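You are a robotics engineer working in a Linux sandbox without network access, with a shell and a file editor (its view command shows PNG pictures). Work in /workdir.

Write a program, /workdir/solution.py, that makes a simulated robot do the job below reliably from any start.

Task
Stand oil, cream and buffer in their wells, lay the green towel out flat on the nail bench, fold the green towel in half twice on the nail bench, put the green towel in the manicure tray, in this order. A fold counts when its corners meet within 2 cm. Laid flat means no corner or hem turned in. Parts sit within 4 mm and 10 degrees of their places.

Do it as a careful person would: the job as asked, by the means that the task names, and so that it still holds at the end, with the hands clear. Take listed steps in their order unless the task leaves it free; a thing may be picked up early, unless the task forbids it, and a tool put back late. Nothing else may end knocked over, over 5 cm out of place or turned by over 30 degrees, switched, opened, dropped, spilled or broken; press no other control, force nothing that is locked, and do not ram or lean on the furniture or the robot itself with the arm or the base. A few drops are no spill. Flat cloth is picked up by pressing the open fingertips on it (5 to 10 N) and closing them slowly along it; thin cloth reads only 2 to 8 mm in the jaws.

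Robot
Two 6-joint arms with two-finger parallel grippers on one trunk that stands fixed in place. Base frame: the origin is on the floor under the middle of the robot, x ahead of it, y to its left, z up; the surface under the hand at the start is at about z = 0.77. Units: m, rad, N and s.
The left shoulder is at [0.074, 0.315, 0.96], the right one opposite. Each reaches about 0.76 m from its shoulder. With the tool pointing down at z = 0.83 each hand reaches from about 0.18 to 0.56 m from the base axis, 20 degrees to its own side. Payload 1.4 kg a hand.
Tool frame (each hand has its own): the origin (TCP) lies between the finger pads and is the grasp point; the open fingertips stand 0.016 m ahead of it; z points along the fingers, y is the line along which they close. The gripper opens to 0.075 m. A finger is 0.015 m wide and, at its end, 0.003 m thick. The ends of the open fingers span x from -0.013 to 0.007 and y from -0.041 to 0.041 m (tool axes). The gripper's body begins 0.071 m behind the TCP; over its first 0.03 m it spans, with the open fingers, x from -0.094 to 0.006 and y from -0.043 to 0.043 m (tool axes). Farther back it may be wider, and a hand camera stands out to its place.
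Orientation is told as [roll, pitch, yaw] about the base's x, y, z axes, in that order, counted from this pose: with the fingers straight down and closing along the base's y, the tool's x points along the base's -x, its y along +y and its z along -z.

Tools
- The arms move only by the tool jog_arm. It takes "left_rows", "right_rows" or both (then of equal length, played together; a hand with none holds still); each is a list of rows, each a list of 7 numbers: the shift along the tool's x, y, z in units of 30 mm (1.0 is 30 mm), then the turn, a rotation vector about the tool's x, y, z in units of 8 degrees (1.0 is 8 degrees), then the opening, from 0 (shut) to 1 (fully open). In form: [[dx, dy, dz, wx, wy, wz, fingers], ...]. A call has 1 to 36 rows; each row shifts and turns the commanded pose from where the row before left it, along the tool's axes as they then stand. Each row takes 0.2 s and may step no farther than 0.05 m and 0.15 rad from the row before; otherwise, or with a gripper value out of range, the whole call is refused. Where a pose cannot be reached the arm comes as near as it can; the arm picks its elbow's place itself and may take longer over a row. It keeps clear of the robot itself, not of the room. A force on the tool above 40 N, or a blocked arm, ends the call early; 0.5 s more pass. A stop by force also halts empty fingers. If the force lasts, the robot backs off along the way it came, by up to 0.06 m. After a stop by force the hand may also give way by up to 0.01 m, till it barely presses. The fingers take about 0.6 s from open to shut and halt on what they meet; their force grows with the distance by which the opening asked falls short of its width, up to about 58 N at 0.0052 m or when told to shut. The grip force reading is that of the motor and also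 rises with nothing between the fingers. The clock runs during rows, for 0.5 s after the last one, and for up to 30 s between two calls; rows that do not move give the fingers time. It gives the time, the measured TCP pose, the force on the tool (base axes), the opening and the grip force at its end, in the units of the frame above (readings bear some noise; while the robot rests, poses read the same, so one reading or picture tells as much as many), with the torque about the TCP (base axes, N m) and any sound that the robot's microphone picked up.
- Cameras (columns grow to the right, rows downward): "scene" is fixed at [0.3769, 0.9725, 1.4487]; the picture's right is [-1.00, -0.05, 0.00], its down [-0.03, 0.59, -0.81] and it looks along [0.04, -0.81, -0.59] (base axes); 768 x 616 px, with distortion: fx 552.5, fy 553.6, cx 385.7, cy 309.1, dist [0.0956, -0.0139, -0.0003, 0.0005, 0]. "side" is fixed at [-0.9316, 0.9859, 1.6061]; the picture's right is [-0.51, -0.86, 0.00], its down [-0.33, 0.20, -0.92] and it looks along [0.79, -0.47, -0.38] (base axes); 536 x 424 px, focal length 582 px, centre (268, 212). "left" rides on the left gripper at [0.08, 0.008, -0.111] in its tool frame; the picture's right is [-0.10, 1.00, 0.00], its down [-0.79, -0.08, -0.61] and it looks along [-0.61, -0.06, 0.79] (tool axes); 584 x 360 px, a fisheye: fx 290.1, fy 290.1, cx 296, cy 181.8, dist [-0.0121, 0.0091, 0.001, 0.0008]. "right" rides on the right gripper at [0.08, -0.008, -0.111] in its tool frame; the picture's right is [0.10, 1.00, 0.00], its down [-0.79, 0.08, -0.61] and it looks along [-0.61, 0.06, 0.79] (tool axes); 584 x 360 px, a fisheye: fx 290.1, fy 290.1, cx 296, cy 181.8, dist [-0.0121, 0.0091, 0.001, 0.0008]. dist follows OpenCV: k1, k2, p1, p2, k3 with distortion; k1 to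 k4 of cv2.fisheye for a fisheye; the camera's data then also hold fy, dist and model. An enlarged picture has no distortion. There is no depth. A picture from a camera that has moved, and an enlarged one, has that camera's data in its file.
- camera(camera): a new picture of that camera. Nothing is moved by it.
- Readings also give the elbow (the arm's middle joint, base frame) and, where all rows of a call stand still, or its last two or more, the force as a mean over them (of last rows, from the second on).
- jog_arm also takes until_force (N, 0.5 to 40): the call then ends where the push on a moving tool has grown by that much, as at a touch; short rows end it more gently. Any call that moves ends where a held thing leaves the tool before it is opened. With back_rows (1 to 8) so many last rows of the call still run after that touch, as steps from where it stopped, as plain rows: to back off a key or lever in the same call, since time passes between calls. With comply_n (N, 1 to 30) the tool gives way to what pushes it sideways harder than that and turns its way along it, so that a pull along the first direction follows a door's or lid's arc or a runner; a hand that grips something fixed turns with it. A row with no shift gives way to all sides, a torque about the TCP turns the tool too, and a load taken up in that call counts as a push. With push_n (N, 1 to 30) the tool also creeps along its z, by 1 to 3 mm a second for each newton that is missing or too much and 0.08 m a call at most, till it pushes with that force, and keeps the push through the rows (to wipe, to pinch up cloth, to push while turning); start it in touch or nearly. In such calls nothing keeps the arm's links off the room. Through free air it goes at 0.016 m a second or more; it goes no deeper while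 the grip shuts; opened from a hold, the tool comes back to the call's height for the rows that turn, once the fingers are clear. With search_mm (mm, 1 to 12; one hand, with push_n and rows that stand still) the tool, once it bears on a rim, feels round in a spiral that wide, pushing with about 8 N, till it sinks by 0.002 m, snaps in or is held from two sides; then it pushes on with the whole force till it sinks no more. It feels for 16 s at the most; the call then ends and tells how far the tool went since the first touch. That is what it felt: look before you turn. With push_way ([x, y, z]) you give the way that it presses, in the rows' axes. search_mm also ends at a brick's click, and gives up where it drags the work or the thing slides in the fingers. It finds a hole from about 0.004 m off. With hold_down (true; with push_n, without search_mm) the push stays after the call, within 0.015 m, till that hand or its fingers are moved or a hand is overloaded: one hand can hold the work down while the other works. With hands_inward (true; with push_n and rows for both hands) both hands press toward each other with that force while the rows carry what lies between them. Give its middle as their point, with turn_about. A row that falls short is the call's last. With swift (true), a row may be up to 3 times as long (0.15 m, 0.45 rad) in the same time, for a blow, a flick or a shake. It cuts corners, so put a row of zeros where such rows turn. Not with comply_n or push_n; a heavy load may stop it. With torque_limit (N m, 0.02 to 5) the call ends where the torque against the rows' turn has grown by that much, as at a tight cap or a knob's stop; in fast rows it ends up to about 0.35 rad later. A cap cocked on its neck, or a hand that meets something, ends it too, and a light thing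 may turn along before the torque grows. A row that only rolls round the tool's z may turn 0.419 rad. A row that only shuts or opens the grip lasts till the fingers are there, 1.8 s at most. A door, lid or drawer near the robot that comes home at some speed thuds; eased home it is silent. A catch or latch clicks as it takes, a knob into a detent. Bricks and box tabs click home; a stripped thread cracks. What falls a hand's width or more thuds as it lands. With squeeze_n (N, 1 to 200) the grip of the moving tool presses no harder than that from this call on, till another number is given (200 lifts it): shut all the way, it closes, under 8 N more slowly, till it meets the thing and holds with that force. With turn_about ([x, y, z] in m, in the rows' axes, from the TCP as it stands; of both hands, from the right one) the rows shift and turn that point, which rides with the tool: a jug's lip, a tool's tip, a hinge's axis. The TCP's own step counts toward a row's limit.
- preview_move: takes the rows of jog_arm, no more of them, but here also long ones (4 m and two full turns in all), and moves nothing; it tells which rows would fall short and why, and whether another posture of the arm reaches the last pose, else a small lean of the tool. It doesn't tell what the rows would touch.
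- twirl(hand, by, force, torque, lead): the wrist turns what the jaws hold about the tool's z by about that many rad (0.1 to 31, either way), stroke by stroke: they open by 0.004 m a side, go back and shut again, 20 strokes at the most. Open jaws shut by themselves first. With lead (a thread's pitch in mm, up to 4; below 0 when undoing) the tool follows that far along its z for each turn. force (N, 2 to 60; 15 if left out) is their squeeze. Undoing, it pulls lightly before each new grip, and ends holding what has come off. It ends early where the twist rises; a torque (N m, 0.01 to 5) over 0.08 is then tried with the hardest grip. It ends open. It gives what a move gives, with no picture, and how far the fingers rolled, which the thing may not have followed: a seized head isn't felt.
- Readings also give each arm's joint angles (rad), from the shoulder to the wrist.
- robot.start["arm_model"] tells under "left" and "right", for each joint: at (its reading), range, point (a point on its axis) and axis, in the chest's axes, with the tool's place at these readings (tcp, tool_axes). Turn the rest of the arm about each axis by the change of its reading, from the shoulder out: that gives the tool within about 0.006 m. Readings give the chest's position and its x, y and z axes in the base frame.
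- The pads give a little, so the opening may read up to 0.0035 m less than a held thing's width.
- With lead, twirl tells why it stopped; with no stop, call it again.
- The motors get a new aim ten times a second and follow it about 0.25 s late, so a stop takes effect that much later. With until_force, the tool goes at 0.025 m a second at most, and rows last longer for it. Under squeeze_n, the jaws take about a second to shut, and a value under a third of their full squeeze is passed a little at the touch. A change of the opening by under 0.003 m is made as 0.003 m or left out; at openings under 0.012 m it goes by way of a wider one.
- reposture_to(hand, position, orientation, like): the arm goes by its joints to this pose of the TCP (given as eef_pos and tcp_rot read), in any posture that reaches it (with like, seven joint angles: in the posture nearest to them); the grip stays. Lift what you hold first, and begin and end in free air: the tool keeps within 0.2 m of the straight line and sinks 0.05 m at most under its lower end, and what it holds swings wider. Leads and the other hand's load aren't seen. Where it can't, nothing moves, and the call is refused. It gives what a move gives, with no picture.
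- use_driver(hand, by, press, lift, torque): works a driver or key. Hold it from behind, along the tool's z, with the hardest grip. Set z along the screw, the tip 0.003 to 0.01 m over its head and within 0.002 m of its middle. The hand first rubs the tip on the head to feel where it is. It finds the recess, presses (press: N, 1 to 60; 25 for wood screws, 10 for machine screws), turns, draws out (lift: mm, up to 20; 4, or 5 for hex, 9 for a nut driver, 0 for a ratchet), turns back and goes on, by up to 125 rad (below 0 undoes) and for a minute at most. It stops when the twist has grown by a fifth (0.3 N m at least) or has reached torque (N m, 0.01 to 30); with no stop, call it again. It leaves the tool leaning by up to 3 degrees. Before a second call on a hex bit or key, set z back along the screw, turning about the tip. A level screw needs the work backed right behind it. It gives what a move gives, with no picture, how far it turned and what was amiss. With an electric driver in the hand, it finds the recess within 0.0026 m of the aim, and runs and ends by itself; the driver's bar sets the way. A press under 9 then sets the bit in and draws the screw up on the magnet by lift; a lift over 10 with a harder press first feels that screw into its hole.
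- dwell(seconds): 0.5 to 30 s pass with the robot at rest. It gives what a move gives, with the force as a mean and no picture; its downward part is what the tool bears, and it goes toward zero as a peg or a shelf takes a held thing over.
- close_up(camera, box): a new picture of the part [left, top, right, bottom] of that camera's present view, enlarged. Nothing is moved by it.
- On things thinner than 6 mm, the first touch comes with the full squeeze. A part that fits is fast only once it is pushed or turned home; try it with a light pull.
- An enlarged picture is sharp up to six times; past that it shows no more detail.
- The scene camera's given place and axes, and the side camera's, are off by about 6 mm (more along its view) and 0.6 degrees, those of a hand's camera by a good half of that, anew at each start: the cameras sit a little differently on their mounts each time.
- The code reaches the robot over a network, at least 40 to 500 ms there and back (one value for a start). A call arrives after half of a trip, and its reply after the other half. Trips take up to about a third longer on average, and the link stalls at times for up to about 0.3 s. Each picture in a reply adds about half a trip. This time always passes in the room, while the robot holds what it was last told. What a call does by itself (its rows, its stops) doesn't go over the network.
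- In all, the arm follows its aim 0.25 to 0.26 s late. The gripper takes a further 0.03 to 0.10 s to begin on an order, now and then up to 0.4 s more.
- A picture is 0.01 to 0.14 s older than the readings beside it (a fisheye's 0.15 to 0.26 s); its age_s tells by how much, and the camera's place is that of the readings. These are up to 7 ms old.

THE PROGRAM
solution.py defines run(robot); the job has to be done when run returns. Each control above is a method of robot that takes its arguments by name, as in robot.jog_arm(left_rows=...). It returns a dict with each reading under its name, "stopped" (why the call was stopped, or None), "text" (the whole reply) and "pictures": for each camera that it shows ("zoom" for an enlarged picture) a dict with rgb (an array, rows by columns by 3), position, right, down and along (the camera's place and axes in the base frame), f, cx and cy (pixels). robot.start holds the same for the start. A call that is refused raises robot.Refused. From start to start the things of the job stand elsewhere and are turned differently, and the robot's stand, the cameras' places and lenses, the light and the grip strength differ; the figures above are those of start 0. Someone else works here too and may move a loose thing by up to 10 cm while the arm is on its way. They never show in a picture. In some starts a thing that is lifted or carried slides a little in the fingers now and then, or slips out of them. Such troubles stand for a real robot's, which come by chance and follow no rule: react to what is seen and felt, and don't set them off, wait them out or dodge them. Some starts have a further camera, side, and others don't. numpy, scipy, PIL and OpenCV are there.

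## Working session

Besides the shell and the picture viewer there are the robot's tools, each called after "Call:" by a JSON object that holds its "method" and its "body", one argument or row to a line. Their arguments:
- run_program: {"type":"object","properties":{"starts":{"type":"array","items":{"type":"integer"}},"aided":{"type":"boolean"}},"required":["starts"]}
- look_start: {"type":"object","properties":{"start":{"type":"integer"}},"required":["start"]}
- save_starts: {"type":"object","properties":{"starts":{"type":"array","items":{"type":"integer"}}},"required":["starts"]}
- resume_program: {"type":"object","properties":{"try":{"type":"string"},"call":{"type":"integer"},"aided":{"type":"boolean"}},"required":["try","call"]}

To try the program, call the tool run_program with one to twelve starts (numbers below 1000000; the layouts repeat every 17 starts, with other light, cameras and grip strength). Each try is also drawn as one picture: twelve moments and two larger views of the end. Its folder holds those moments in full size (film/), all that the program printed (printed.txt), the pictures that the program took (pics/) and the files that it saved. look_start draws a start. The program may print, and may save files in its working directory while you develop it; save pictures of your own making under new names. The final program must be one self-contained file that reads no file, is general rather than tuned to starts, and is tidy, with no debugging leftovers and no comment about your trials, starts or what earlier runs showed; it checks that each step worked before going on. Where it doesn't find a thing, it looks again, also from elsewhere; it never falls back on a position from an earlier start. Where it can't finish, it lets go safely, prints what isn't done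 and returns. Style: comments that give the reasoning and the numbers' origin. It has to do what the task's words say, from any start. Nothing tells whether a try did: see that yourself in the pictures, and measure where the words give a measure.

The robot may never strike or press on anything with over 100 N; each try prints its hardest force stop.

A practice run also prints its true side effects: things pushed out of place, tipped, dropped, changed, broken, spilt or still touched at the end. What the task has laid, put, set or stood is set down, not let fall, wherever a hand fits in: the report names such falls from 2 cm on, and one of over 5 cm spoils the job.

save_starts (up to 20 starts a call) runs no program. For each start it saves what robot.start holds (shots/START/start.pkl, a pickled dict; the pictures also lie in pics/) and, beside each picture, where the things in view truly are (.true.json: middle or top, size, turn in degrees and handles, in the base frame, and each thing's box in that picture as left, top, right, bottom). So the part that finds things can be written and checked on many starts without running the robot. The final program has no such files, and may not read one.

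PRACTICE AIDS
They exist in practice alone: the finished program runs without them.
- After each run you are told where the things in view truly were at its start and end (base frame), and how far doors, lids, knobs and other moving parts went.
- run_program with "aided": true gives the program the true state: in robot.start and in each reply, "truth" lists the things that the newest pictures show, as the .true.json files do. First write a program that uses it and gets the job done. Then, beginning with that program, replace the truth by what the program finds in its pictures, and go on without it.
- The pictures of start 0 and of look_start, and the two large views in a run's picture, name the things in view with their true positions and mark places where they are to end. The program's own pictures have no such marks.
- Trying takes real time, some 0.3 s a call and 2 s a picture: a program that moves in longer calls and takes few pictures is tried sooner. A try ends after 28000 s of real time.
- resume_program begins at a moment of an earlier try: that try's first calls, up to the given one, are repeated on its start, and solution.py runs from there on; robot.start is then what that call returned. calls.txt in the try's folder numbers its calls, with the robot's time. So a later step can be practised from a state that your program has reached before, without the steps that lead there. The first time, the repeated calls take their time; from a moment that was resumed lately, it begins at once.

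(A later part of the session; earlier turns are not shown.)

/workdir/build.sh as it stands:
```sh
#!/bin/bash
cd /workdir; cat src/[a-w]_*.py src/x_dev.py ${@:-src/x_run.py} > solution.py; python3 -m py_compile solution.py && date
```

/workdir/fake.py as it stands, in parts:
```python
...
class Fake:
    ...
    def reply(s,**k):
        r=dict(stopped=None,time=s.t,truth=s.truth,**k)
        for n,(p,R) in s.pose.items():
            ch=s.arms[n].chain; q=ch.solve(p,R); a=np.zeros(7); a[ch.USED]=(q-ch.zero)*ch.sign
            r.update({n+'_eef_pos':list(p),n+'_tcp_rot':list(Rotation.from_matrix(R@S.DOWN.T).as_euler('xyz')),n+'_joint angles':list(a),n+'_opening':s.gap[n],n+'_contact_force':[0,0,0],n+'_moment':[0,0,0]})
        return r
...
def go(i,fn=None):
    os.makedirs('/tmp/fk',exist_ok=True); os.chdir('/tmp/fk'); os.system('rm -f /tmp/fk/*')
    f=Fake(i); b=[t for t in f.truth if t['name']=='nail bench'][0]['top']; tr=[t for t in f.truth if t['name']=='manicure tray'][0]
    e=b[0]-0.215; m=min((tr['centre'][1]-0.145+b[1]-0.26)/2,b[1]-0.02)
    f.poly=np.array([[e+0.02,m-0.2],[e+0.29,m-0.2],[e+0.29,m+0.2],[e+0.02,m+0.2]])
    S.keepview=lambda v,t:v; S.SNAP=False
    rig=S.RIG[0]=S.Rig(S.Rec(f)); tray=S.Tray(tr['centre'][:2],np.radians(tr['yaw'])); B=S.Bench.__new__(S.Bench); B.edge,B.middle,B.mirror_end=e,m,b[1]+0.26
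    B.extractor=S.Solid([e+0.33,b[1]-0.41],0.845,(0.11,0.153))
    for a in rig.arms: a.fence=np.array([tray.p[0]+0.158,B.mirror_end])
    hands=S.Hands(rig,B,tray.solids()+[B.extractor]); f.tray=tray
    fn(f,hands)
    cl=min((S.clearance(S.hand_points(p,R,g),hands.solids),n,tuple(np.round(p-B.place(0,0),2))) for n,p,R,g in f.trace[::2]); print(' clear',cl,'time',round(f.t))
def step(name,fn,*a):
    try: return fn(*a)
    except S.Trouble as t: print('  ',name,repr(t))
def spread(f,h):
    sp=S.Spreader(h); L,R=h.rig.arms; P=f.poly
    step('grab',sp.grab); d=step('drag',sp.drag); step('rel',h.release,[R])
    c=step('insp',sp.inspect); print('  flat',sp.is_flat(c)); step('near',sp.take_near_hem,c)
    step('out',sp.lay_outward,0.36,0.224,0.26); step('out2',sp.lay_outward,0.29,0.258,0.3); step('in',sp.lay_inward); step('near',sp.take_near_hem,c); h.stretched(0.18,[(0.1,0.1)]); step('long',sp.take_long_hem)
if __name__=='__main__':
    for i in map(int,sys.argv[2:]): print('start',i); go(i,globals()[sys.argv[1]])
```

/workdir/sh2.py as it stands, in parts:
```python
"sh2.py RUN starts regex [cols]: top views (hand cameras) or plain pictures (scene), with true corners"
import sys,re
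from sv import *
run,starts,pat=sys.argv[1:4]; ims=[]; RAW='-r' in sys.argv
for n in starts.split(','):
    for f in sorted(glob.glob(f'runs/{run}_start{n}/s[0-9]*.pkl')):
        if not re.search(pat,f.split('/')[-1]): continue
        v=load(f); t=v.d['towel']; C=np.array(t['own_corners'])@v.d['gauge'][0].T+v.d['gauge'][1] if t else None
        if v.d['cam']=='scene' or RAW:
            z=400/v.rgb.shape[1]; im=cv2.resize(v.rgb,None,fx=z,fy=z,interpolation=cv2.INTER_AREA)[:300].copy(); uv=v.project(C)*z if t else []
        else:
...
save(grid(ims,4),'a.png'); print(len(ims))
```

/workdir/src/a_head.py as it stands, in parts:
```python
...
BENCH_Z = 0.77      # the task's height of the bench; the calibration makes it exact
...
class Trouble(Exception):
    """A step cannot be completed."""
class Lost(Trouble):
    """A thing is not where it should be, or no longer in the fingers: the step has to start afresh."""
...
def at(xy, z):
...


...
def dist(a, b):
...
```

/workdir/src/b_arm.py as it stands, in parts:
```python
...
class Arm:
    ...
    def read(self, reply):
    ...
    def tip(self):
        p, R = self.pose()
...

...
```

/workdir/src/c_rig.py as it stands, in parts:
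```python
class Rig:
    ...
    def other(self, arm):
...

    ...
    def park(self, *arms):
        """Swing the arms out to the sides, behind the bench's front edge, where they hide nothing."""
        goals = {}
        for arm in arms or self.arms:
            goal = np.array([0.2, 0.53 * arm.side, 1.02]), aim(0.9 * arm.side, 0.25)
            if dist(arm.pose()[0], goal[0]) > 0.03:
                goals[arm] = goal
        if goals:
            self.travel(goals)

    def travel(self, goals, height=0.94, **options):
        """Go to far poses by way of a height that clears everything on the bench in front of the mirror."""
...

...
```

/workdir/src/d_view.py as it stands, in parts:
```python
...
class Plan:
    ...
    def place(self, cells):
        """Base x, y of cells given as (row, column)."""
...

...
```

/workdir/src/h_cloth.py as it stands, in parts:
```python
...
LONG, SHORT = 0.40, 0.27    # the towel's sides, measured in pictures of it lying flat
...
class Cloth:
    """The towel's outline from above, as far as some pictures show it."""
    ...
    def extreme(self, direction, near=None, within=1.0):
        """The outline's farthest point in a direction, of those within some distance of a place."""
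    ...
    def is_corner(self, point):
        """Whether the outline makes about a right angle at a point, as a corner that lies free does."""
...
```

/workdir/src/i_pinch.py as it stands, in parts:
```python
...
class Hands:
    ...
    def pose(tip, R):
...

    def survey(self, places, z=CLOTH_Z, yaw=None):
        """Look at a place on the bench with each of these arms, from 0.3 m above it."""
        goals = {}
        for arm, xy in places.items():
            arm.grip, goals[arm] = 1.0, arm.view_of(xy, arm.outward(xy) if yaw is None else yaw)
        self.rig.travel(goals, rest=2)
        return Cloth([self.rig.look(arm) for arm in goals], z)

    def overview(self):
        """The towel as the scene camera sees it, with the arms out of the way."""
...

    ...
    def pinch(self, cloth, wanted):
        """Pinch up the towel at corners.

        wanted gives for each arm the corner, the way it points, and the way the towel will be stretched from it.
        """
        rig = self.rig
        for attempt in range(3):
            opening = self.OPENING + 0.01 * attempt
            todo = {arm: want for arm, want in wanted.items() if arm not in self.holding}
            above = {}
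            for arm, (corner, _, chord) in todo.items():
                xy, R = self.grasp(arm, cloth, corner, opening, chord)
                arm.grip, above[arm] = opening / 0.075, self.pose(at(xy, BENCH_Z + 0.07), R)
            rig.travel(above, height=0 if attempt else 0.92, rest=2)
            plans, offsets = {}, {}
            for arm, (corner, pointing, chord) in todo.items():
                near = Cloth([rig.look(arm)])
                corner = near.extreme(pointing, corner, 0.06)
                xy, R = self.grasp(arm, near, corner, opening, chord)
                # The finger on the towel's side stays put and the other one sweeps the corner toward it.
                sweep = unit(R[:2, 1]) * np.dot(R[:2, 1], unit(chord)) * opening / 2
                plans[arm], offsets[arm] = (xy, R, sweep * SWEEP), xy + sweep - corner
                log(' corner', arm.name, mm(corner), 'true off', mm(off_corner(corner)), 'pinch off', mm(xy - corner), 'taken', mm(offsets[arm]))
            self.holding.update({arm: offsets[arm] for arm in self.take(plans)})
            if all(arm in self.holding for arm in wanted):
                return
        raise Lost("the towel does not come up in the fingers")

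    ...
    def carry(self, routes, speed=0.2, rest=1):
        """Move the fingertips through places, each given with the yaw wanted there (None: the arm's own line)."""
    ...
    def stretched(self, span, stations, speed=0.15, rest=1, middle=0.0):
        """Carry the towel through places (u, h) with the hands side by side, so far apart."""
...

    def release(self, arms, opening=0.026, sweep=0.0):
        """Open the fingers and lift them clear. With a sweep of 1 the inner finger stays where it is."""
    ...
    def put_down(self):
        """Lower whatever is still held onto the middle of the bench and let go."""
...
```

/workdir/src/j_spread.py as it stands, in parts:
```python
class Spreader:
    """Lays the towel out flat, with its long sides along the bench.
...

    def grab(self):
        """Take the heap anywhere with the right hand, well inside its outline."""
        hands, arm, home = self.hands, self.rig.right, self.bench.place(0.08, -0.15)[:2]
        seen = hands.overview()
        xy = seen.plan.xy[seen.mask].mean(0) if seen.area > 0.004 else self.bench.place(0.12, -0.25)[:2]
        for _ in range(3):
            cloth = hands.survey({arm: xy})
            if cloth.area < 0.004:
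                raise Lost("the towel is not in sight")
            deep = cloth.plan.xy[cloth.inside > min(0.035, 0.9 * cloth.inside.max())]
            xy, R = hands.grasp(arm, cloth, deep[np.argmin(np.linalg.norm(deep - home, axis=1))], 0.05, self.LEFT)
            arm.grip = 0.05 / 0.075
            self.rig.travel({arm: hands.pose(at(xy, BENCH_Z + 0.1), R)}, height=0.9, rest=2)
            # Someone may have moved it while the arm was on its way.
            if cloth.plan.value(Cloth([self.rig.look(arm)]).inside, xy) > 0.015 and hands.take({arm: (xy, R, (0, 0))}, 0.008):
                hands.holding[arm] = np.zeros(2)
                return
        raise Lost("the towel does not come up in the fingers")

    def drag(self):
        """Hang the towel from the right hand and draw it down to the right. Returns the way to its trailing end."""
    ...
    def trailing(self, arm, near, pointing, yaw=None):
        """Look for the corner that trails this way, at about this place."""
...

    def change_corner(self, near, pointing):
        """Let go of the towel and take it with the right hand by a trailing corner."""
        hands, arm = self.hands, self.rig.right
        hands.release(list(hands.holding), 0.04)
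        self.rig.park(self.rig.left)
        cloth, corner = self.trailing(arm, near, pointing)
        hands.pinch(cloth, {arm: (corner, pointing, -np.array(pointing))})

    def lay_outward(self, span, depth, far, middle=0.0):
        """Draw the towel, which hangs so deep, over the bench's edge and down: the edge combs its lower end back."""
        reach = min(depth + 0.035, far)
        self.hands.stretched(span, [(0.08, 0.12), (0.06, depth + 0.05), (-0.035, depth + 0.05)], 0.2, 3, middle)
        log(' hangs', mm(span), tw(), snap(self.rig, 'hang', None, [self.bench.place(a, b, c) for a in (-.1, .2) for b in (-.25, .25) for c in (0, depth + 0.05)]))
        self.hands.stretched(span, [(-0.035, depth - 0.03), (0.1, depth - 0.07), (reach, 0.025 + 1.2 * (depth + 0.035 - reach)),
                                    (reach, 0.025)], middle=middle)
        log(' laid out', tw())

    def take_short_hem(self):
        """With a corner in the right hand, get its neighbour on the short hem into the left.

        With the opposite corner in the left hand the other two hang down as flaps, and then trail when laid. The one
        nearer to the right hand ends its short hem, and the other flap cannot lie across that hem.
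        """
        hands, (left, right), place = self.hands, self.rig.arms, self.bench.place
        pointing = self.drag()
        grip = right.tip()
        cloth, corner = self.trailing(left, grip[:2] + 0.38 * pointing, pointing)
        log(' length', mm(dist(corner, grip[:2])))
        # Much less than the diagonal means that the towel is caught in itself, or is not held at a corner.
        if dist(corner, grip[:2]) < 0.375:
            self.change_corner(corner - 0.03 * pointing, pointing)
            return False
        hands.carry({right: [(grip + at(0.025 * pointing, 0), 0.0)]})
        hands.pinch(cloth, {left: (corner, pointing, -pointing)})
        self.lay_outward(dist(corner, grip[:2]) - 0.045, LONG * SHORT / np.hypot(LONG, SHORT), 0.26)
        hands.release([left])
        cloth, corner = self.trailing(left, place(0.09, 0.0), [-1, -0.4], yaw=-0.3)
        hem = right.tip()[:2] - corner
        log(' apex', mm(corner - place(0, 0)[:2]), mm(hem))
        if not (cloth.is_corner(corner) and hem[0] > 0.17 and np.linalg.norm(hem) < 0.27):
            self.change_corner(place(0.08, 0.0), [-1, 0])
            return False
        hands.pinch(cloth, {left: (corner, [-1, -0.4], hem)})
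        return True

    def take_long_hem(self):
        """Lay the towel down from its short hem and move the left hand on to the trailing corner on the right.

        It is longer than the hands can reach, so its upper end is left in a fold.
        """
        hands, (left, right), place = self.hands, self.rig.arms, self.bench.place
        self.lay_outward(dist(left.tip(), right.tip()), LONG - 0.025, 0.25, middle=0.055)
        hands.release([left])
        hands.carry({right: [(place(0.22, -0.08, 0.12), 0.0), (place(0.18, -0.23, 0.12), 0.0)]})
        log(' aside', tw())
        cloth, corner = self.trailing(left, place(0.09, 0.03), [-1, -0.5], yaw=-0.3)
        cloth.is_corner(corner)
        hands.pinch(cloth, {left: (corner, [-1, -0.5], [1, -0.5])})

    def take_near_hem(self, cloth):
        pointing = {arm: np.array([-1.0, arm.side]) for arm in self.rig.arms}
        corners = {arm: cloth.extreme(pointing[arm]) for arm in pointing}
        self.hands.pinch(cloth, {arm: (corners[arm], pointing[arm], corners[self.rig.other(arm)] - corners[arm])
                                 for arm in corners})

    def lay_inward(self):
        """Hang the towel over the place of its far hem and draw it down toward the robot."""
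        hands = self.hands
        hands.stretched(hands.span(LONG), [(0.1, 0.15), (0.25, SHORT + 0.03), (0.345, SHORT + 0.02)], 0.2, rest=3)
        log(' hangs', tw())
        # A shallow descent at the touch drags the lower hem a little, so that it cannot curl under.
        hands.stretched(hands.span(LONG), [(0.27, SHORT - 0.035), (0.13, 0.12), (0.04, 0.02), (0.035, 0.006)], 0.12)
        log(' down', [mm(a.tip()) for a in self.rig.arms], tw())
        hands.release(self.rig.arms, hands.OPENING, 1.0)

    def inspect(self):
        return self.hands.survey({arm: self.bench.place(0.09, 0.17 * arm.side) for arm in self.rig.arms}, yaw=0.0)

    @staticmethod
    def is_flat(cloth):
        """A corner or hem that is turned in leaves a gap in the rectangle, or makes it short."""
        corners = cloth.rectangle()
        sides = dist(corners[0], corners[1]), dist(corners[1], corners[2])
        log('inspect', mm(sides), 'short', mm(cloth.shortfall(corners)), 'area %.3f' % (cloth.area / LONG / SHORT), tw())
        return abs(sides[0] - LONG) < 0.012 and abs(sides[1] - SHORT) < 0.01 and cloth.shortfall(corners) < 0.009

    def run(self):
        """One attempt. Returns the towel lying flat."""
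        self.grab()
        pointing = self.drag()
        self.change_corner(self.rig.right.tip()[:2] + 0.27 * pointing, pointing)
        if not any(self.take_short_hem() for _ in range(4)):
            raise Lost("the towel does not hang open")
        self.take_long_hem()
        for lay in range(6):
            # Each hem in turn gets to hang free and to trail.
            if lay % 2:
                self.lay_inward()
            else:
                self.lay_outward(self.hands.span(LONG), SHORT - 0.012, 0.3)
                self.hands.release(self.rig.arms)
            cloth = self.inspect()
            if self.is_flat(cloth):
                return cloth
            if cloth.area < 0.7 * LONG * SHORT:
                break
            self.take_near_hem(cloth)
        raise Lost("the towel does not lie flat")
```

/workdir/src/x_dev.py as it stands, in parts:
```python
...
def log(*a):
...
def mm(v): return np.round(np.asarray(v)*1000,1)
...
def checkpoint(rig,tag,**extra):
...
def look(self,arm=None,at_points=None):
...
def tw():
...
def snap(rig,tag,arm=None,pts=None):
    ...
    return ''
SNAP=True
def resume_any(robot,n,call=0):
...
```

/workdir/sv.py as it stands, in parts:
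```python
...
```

View /workdir/v/a.png

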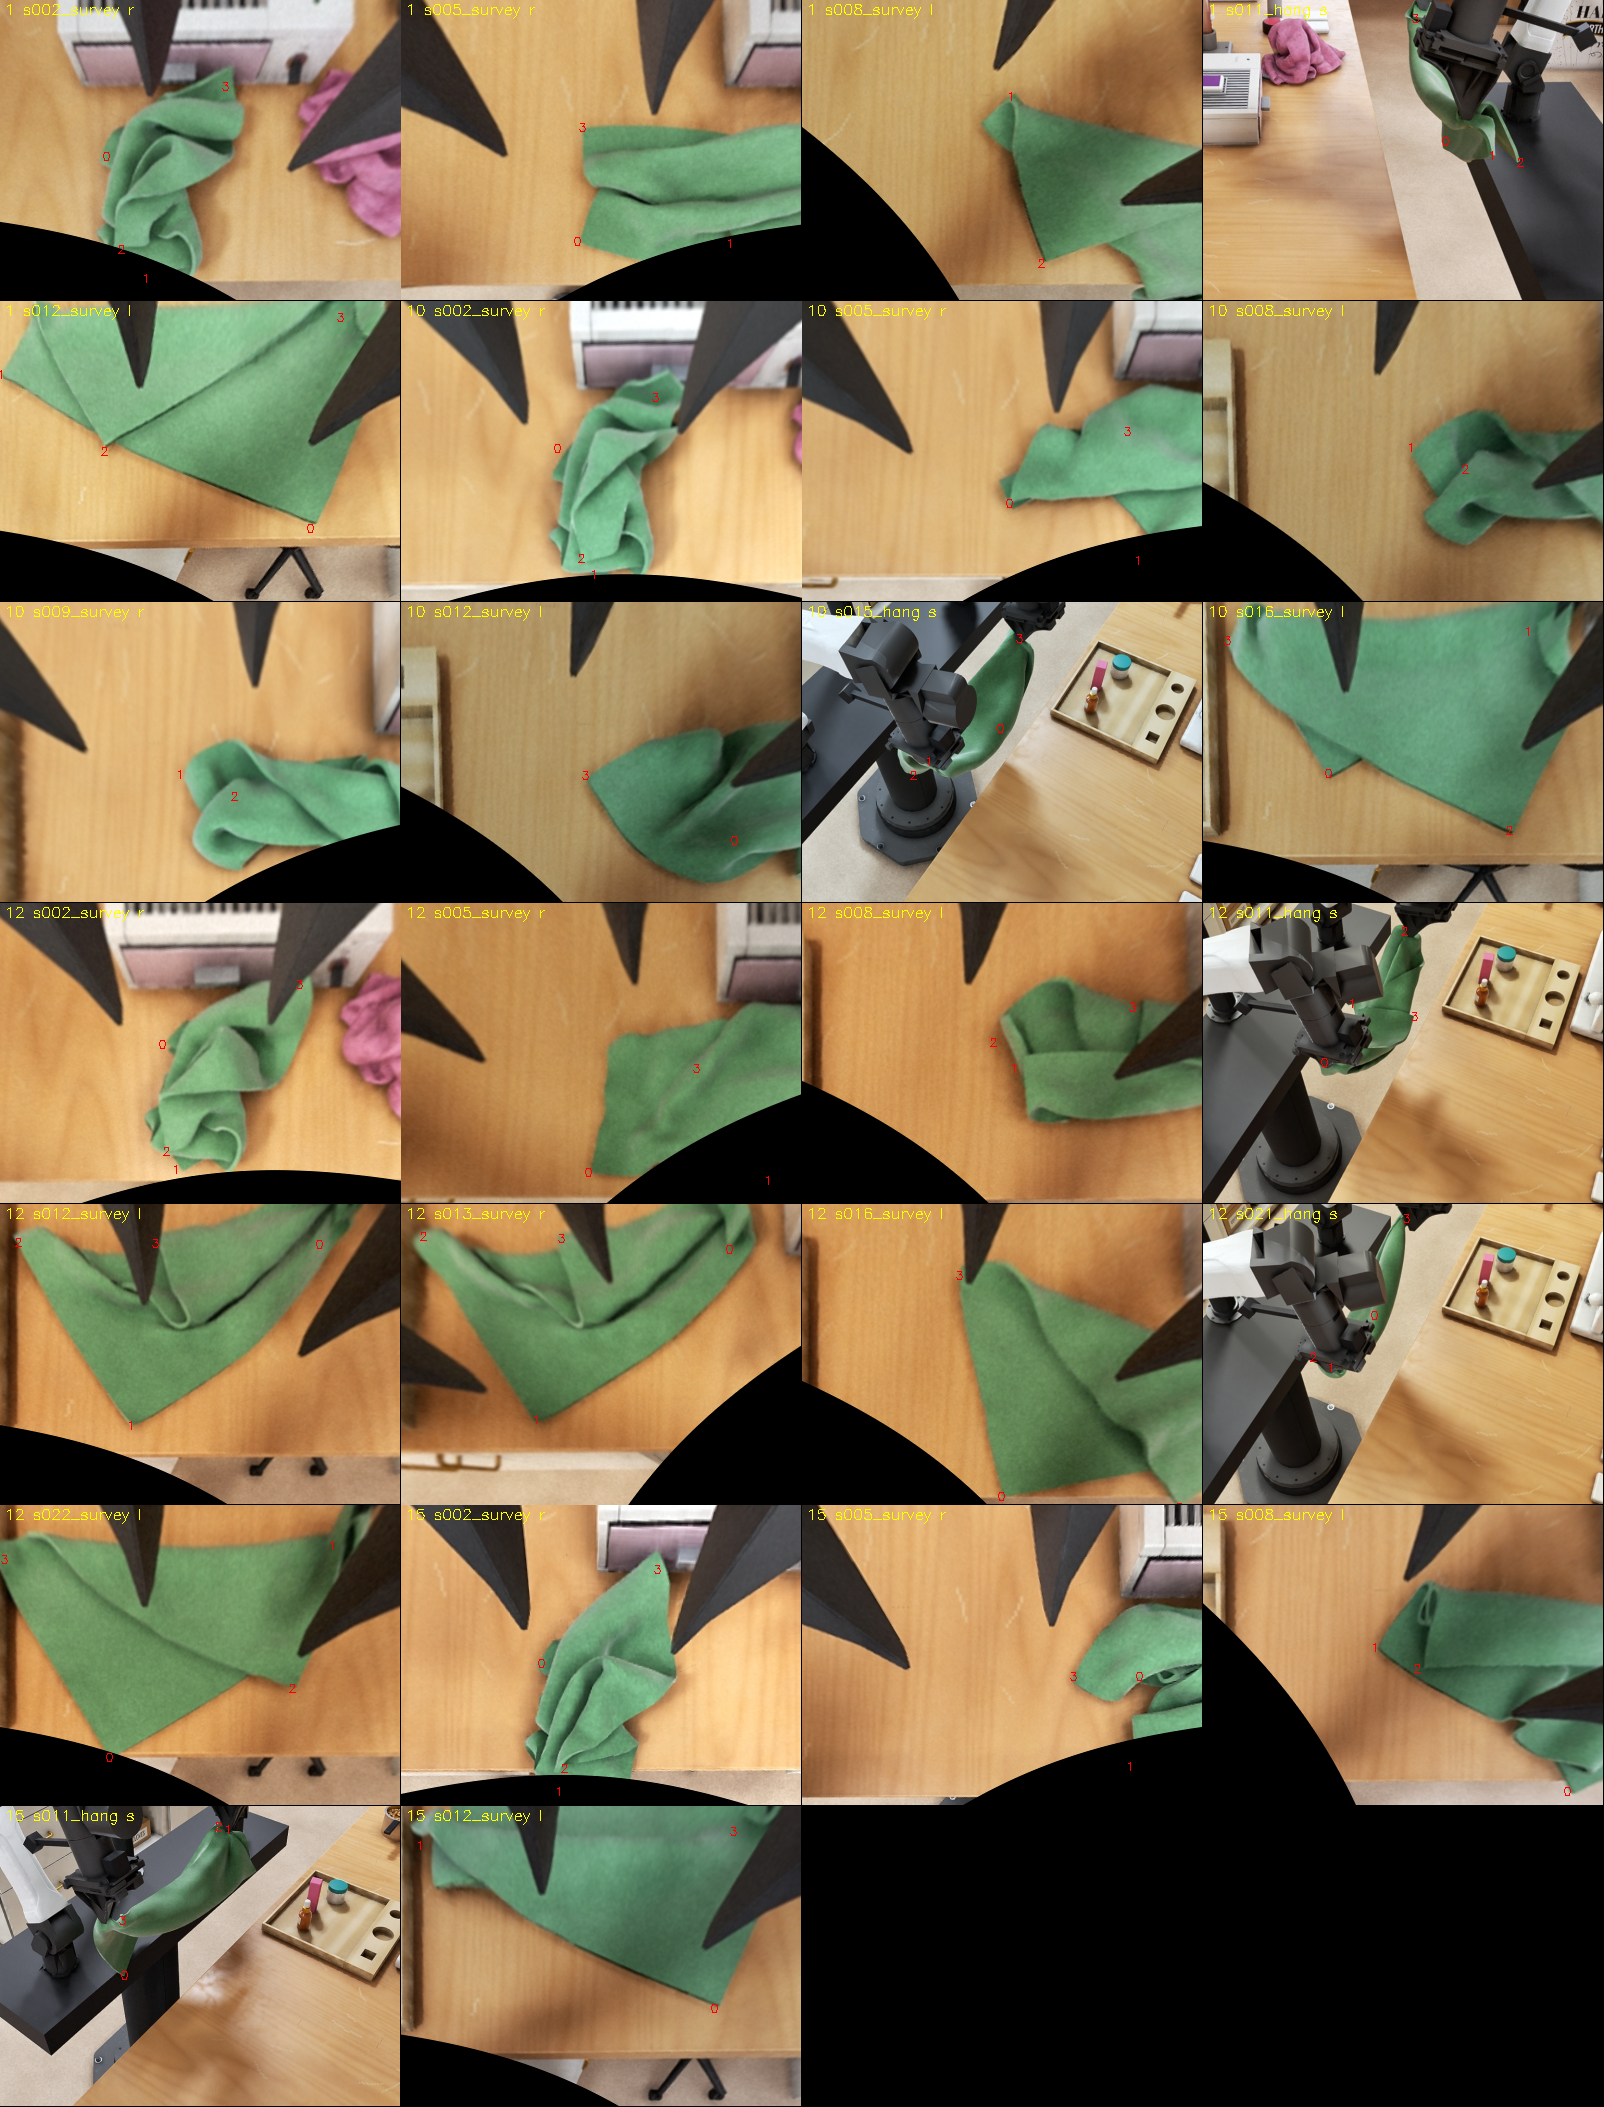

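```bash
cd /workdir; ls runs | tr '\n' ' '; grep -l -E 'open (0\.9|1\.0)' runs/*/log.txt; grep -h -E 'open (0\.9|1\.0)' runs/*/log.txt | cut -c1-200 | tail; python3 sh2.py 017 2,3 'survey'
```

```text
002_start0 004_start0 004_start2 004_start4 004_start8 005_start4 005_start8 006_start10 006_start7 007_start12 007_start15 007_start2 007_start4 007_start7 007_start8 008_start8 009_start0 009_start1 009_start10 009_start11 009_start12 009_start14 009_start15 009_start2 009_start3 009_start4 009_start7 009_start8 010_start8 011_start0 011_start1 011_start10 011_start15 011_start2 011_start3 012_start0 012_start1 012_start10 012_start2 013_start0 013_start1 013_start10 013_start2 014_start10 014_start27 015_start0 015_start1 015_start10 015_start12 015_start2 015_start3 016_start1 016_start10 016_start15 016_start2 017_start1 017_start10 017_start12 017_start15 017_start2 017_start3 22
```

View /workdir/v/a.png

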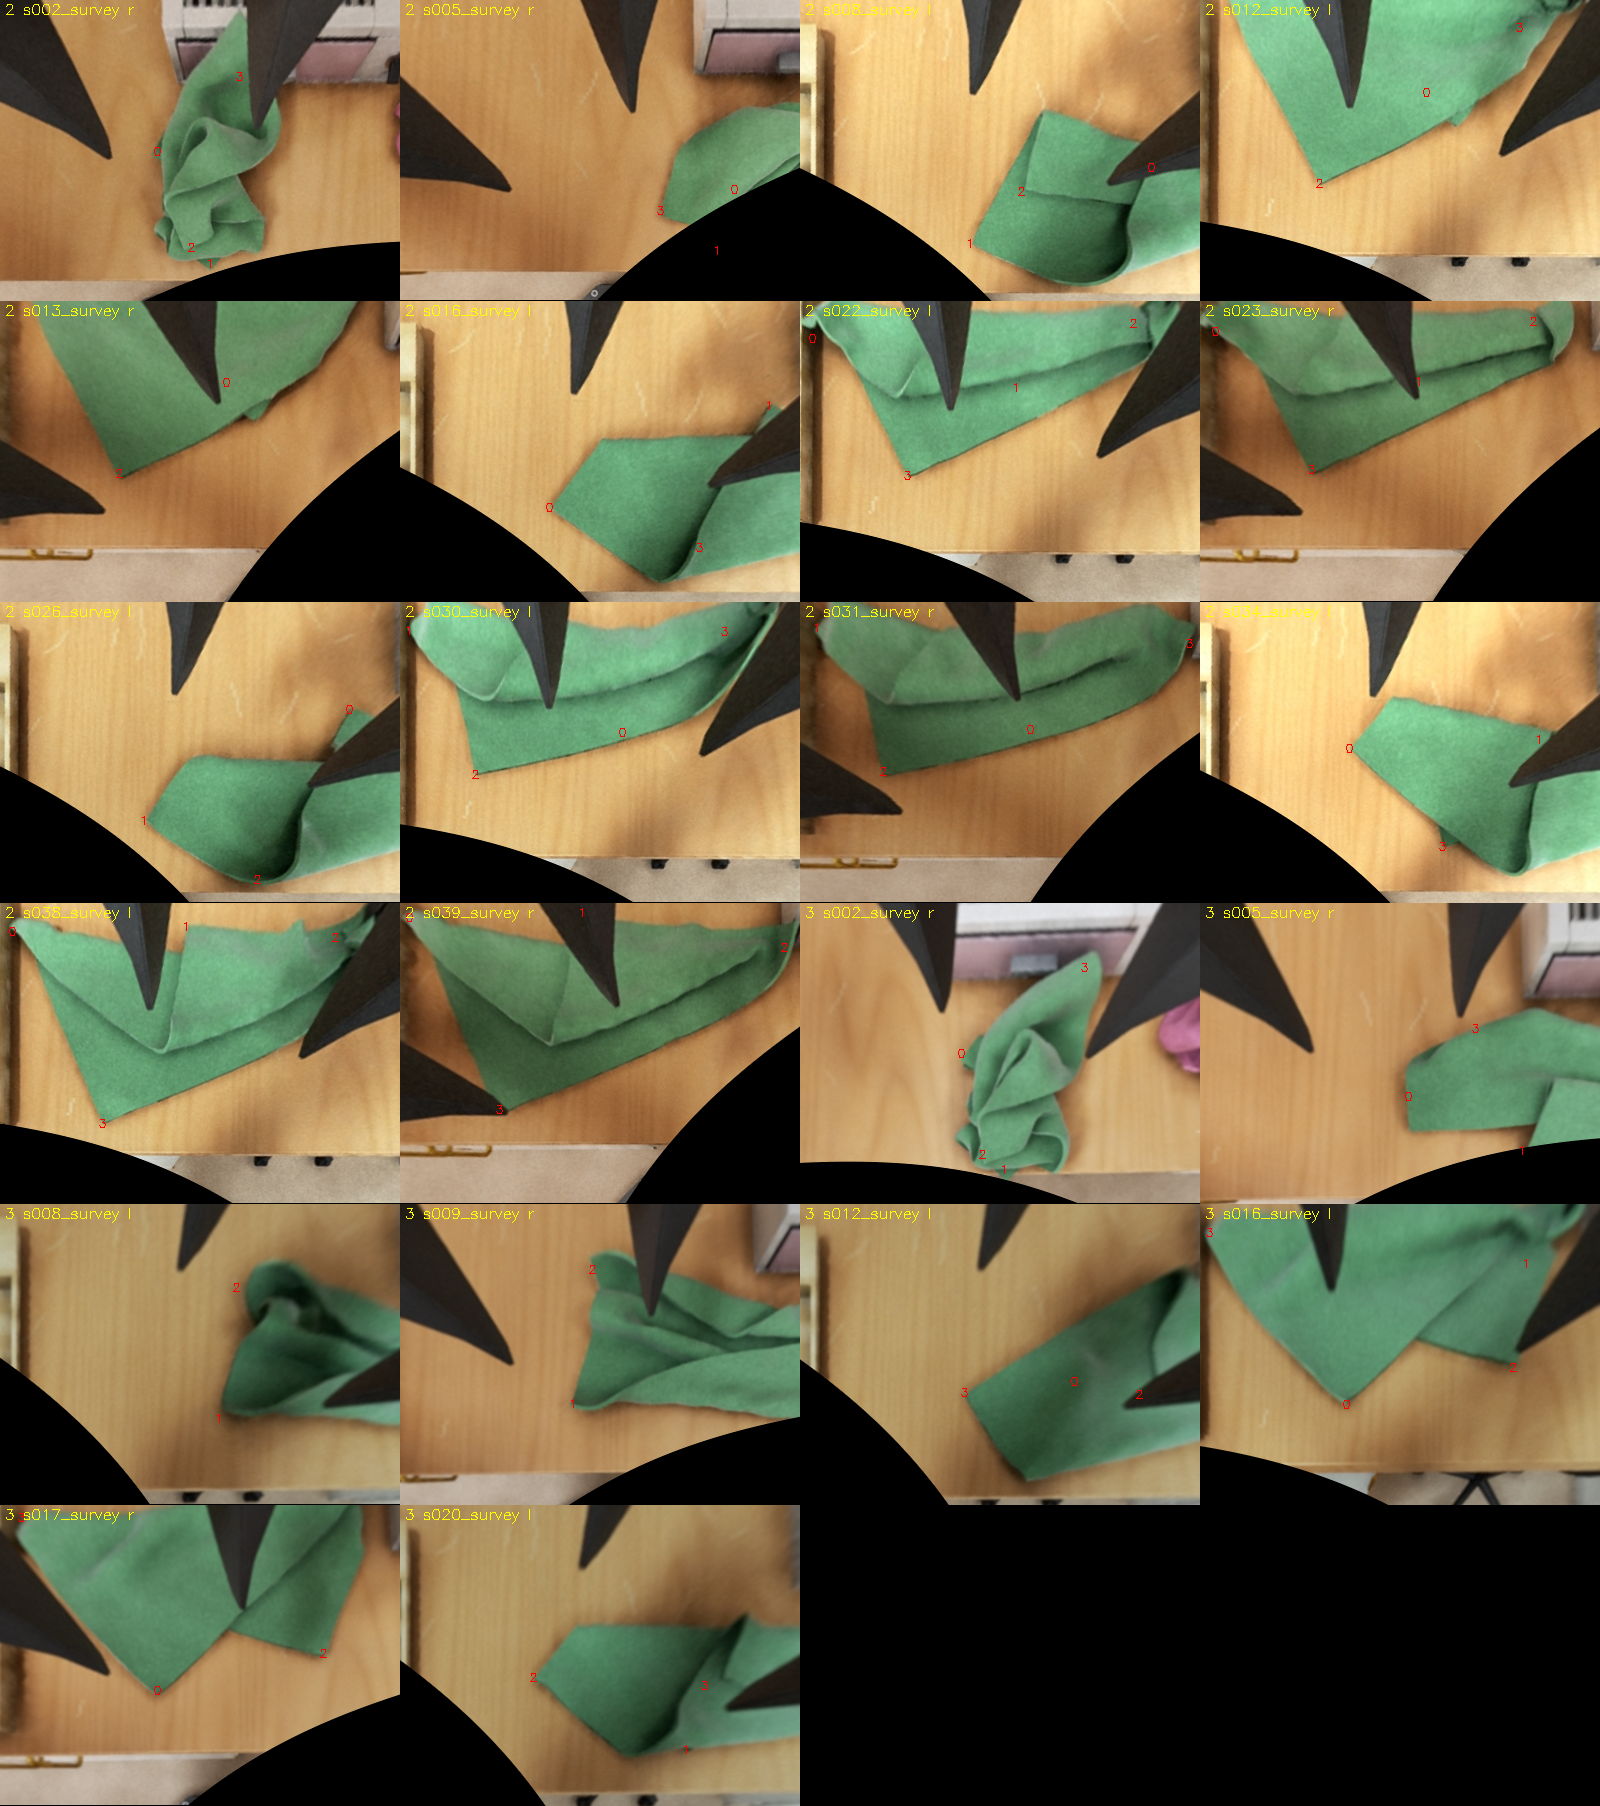

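```bash
cd /workdir; cp src/j_spread.py /tmp/j_spread_B.py; python3 - <<'E'
s=open('src/j_spread.py').read()
a=s.index('    def take_short_hem(self):'); b=s.index('    def take_near_hem(self, cloth):')
s=s[:a]+'''    def take_long_hem(self):
        """With a corner in the right hand, get hold of both ends of a long hem. Else the right hand has another corner.

        With the opposite corner in the left hand, the other two hang down as flaps and then trail when laid. The one
        that trails farthest lies free, and its long hem runs to the hand on the other side.
        """
        hands, (left, right), place = self.hands, self.rig.arms, self.bench.place
        pointing = self.drag()
        grip = right.tip()
        cloth, corner = self.trailing(left, grip[:2] + 0.38 * pointing, pointing)
        log(' length', mm(dist(corner, grip[:2])))
        # Much less than the diagonal means that the towel is caught in itself, or is not held at a corner.
        if dist(corner, grip[:2]) < 0.375:
            self.change_corner(corner - 0.03 * pointing, pointing)
            return False
        hands.carry({right: [(grip + at(0.025 * pointing, 0), 0.0)]})
        hands.pinch(cloth, {left: (corner, pointing, -pointing)})
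        span = dist(corner, grip[:2]) - 0.045
        self.lay_outward(span, LONG * SHORT / np.hypot(LONG, SHORT), 0.28)
        # The scene camera sees the front of the bench under the arms.
        seen = Cloth([self.rig.look(None, [place(u, v) for u in (-0.05, 0.3) for v in (-0.3, 0.3)])])
        u, v = seen.extreme([-1, 0]) - place(0, 0)[:2]
        if u < 0.045:
            hands.stretched(span, [(min(0.33 - u, 0.32), 0.025)])
        arm, pointing = (left, [-1, 0.3]) if v > 0 else (right, [-1, -0.3])
        hands.release([arm])
        cloth, corner = self.trailing(arm, place(max(u, 0.05), v), pointing, yaw=0.0)
        hem = self.rig.other(arm).tip()[:2] - corner
        log(' apex', mm([u, v]), mm(corner - place(0, 0)[:2]), mm(hem))
        if not (cloth.is_corner(corner) and np.linalg.norm(hem) > 0.24):
            self.change_corner(corner, pointing)
            return False
        hands.pinch(cloth, {arm: (corner, pointing, hem)})
        return True

    def take_corner(self, cloth):
        """Take the towel by a corner with the right hand: one that lies free, or else one that a drag brings out."""
        arm = self.rig.right
        for pointing in ([-1, -1], [-1, 0], [-1, 1]) if cloth.area > 0.45 * LONG * SHORT else ():
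            corner = cloth.extreme(pointing)
            if cloth.is_corner(corner) and corner[0] > self.bench.edge + 0.01:
                self.rig.park(self.rig.left)
                return self.hands.pinch(cloth, {arm: (corner, pointing, -np.array(pointing))})
        self.grab()
        pointing = self.drag()
        self.change_corner(arm.tip()[:2] + 0.27 * pointing, pointing)

'''+s[b:]
a=s.index('    def take_near_hem(self, cloth):'); b=s.index('    def lay_inward(self):')
s=s[:a]+'''    def near_hem(self, cloth):
        """What pinch() needs to take both ends of the hem next to the robot, or None if no long hem lies there."""
        pointing = {arm: np.array([-1.0, arm.side]) for arm in self.rig.arms}
        corners = {arm: cloth.extreme(pointing[arm]) for arm in pointing}
        log('near hem', mm(dist(*corners.values())), [cloth.is_corner(c) for c in corners.values()])
        if cloth.area < 0.7 * LONG * SHORT or dist(*corners.values()) < LONG - 0.04:
            return None
        return {arm: (corners[arm], pointing[arm], corners[self.rig.other(arm)] - corners[arm]) for arm in corners}

'''+s[b:]
a=s.index('    def run(self):')
s=s[:a]+'''    def run(self):
        """Returns the towel lying flat."""
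        hands, cloth, inward = self.hands, self.hands.overview(), False
        for _ in range(12):
            try:
                hem = self.near_hem(cloth)
                if hem:
                    hands.pinch(cloth, hem)
                else:
                    self.take_corner(cloth)
                    if not any(self.take_long_hem() for _ in range(3)):
                        raise Lost("the towel does not hang open")
                # Each long hem in turn gets to hang free and to trail.
                if hem and inward:
                    self.lay_inward()
                else:
                    self.lay_outward(hands.span(LONG), SHORT - 0.012, 0.3)
                    hands.release(self.rig.arms)
                inward = not (hem and inward)
                cloth = self.inspect()
                if self.is_flat(cloth):
                    return cloth
                checkpoint(self.rig, 'laid%d' % _)  #DEV
            except Lost as lost:
                log('LOST', lost)
                hands.put_down()
                cloth = hands.overview()
            if self.rig.reply['time'] > TMAX: break  #DEV
        raise Trouble("the towel does not lie flat")
'''
open('src/j_spread.py','w').write(s)
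s=open('src/i_pinch.py').read()
s=s.replace('''        self.rig.travel(goals, rest=2)
        return Cloth([self.rig.look(arm) for arm in goals], z)''','''        self.travel(goals)
        return Cloth([self.rig.look(arm) for arm in goals], z)''')
s=s.replace('''    def survey(self,''','''    def travel(self, goals, height=0.94):
        if self.rig.travel(goals, height=height, rest=2):
            raise Lost("an arm was stopped on its way")

    def survey(self,''')
s=s.replace("rig.travel(above, height=0 if attempt else 0.92, rest=2)","self.travel(above, 0 if attempt else 0.92)")
open('src/i_pinch.py','w').write(s)
s=open('src/j_spread.py').read()
s=s.replace("self.rig.travel({arm: hands.pose(at(xy, BENCH_Z + 0.1), R)}, height=0.9, rest=2)","hands.travel({arm: hands.pose(at(xy, BENCH_Z + 0.1), R)}, 0.9)")
s=s.replace("""        seen = hands.overview()
        xy = seen""","""        self.rig.park(self.rig.left)
        xy = seen""").replace("def grab(self):","def grab(self, seen):").replace("self.grab()","self.grab(cloth)")
s=s.replace("""        log(' hangs', mm(span), tw(), snap(self.rig, 'hang', None, [self.bench.place(a, b, c) for a in (-.1, .2) for b in (-.25, .25) for c in (0, depth + 0.05)]))""","""        log(' hangs', mm(span), tw())""")
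open('src/j_spread.py','w').write(s)
s=open('src/x_dev.py').read()
s=s.replace("SWEEP=1\n","SWEEP=1; TMAX=330\n").replace("SNAP=True","SNAP=False")
open('src/x_dev.py','w').write(s)
s=open('fake.py').read()
a=s.index('def spread(f,h):'); b=s.index("if __name__")
s=s[:a]+'''def spread(f,h):
    sp=S.Spreader(h); L,R=h.rig.arms; P=f.poly
    step('grab',sp.grab,h.overview()); d=step('drag',sp.drag); step('rel',h.release,[R])
    c=step('insp',sp.inspect); print('  flat',sp.is_flat(c)); step('near',h.pinch,c,sp.near_hem(c))
    step('out',sp.lay_outward,0.36,0.224,0.28); step('more',h.stretched,0.36,[(0.32,0.025)]); step('out2',sp.lay_outward,0.29,0.258,0.3); step('in',sp.lay_inward)
    step('corner',sp.take_corner,c); step('long',sp.take_long_hem)
'''+s[b:]
open('fake.py','w').write(s)
E
./build.sh; time python3 fake.py spread 10 15 1 12
```

```text
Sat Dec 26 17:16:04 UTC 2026
start 10
  flat True
   long Lost('the left hand finds no pinch there')
 clear (np.float64(0.003313658052334939), 'right', (np.float64(0.31), np.float64(-0.18), np.float64(0.04))) time 120
start 15
  flat True
 clear (np.float64(0.010355067419245505), 'left', (np.float64(0.04), np.float64(0.17), np.float64(0.02))) time 160
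start 1
  flat True
 clear (np.float64(0.01723418063450055), 'right', (np.float64(0.3), np.float64(-0.18), np.float64(0.03))) time 156
start 12
  flat True
 clear (np.float64(0.00893704018536778), 'left', (np.float64(0.04), np.float64(0.17), np.float64(0.02))) time 155
real	0m10.645s
user	0m10.165s
sys	0m0.690s
```

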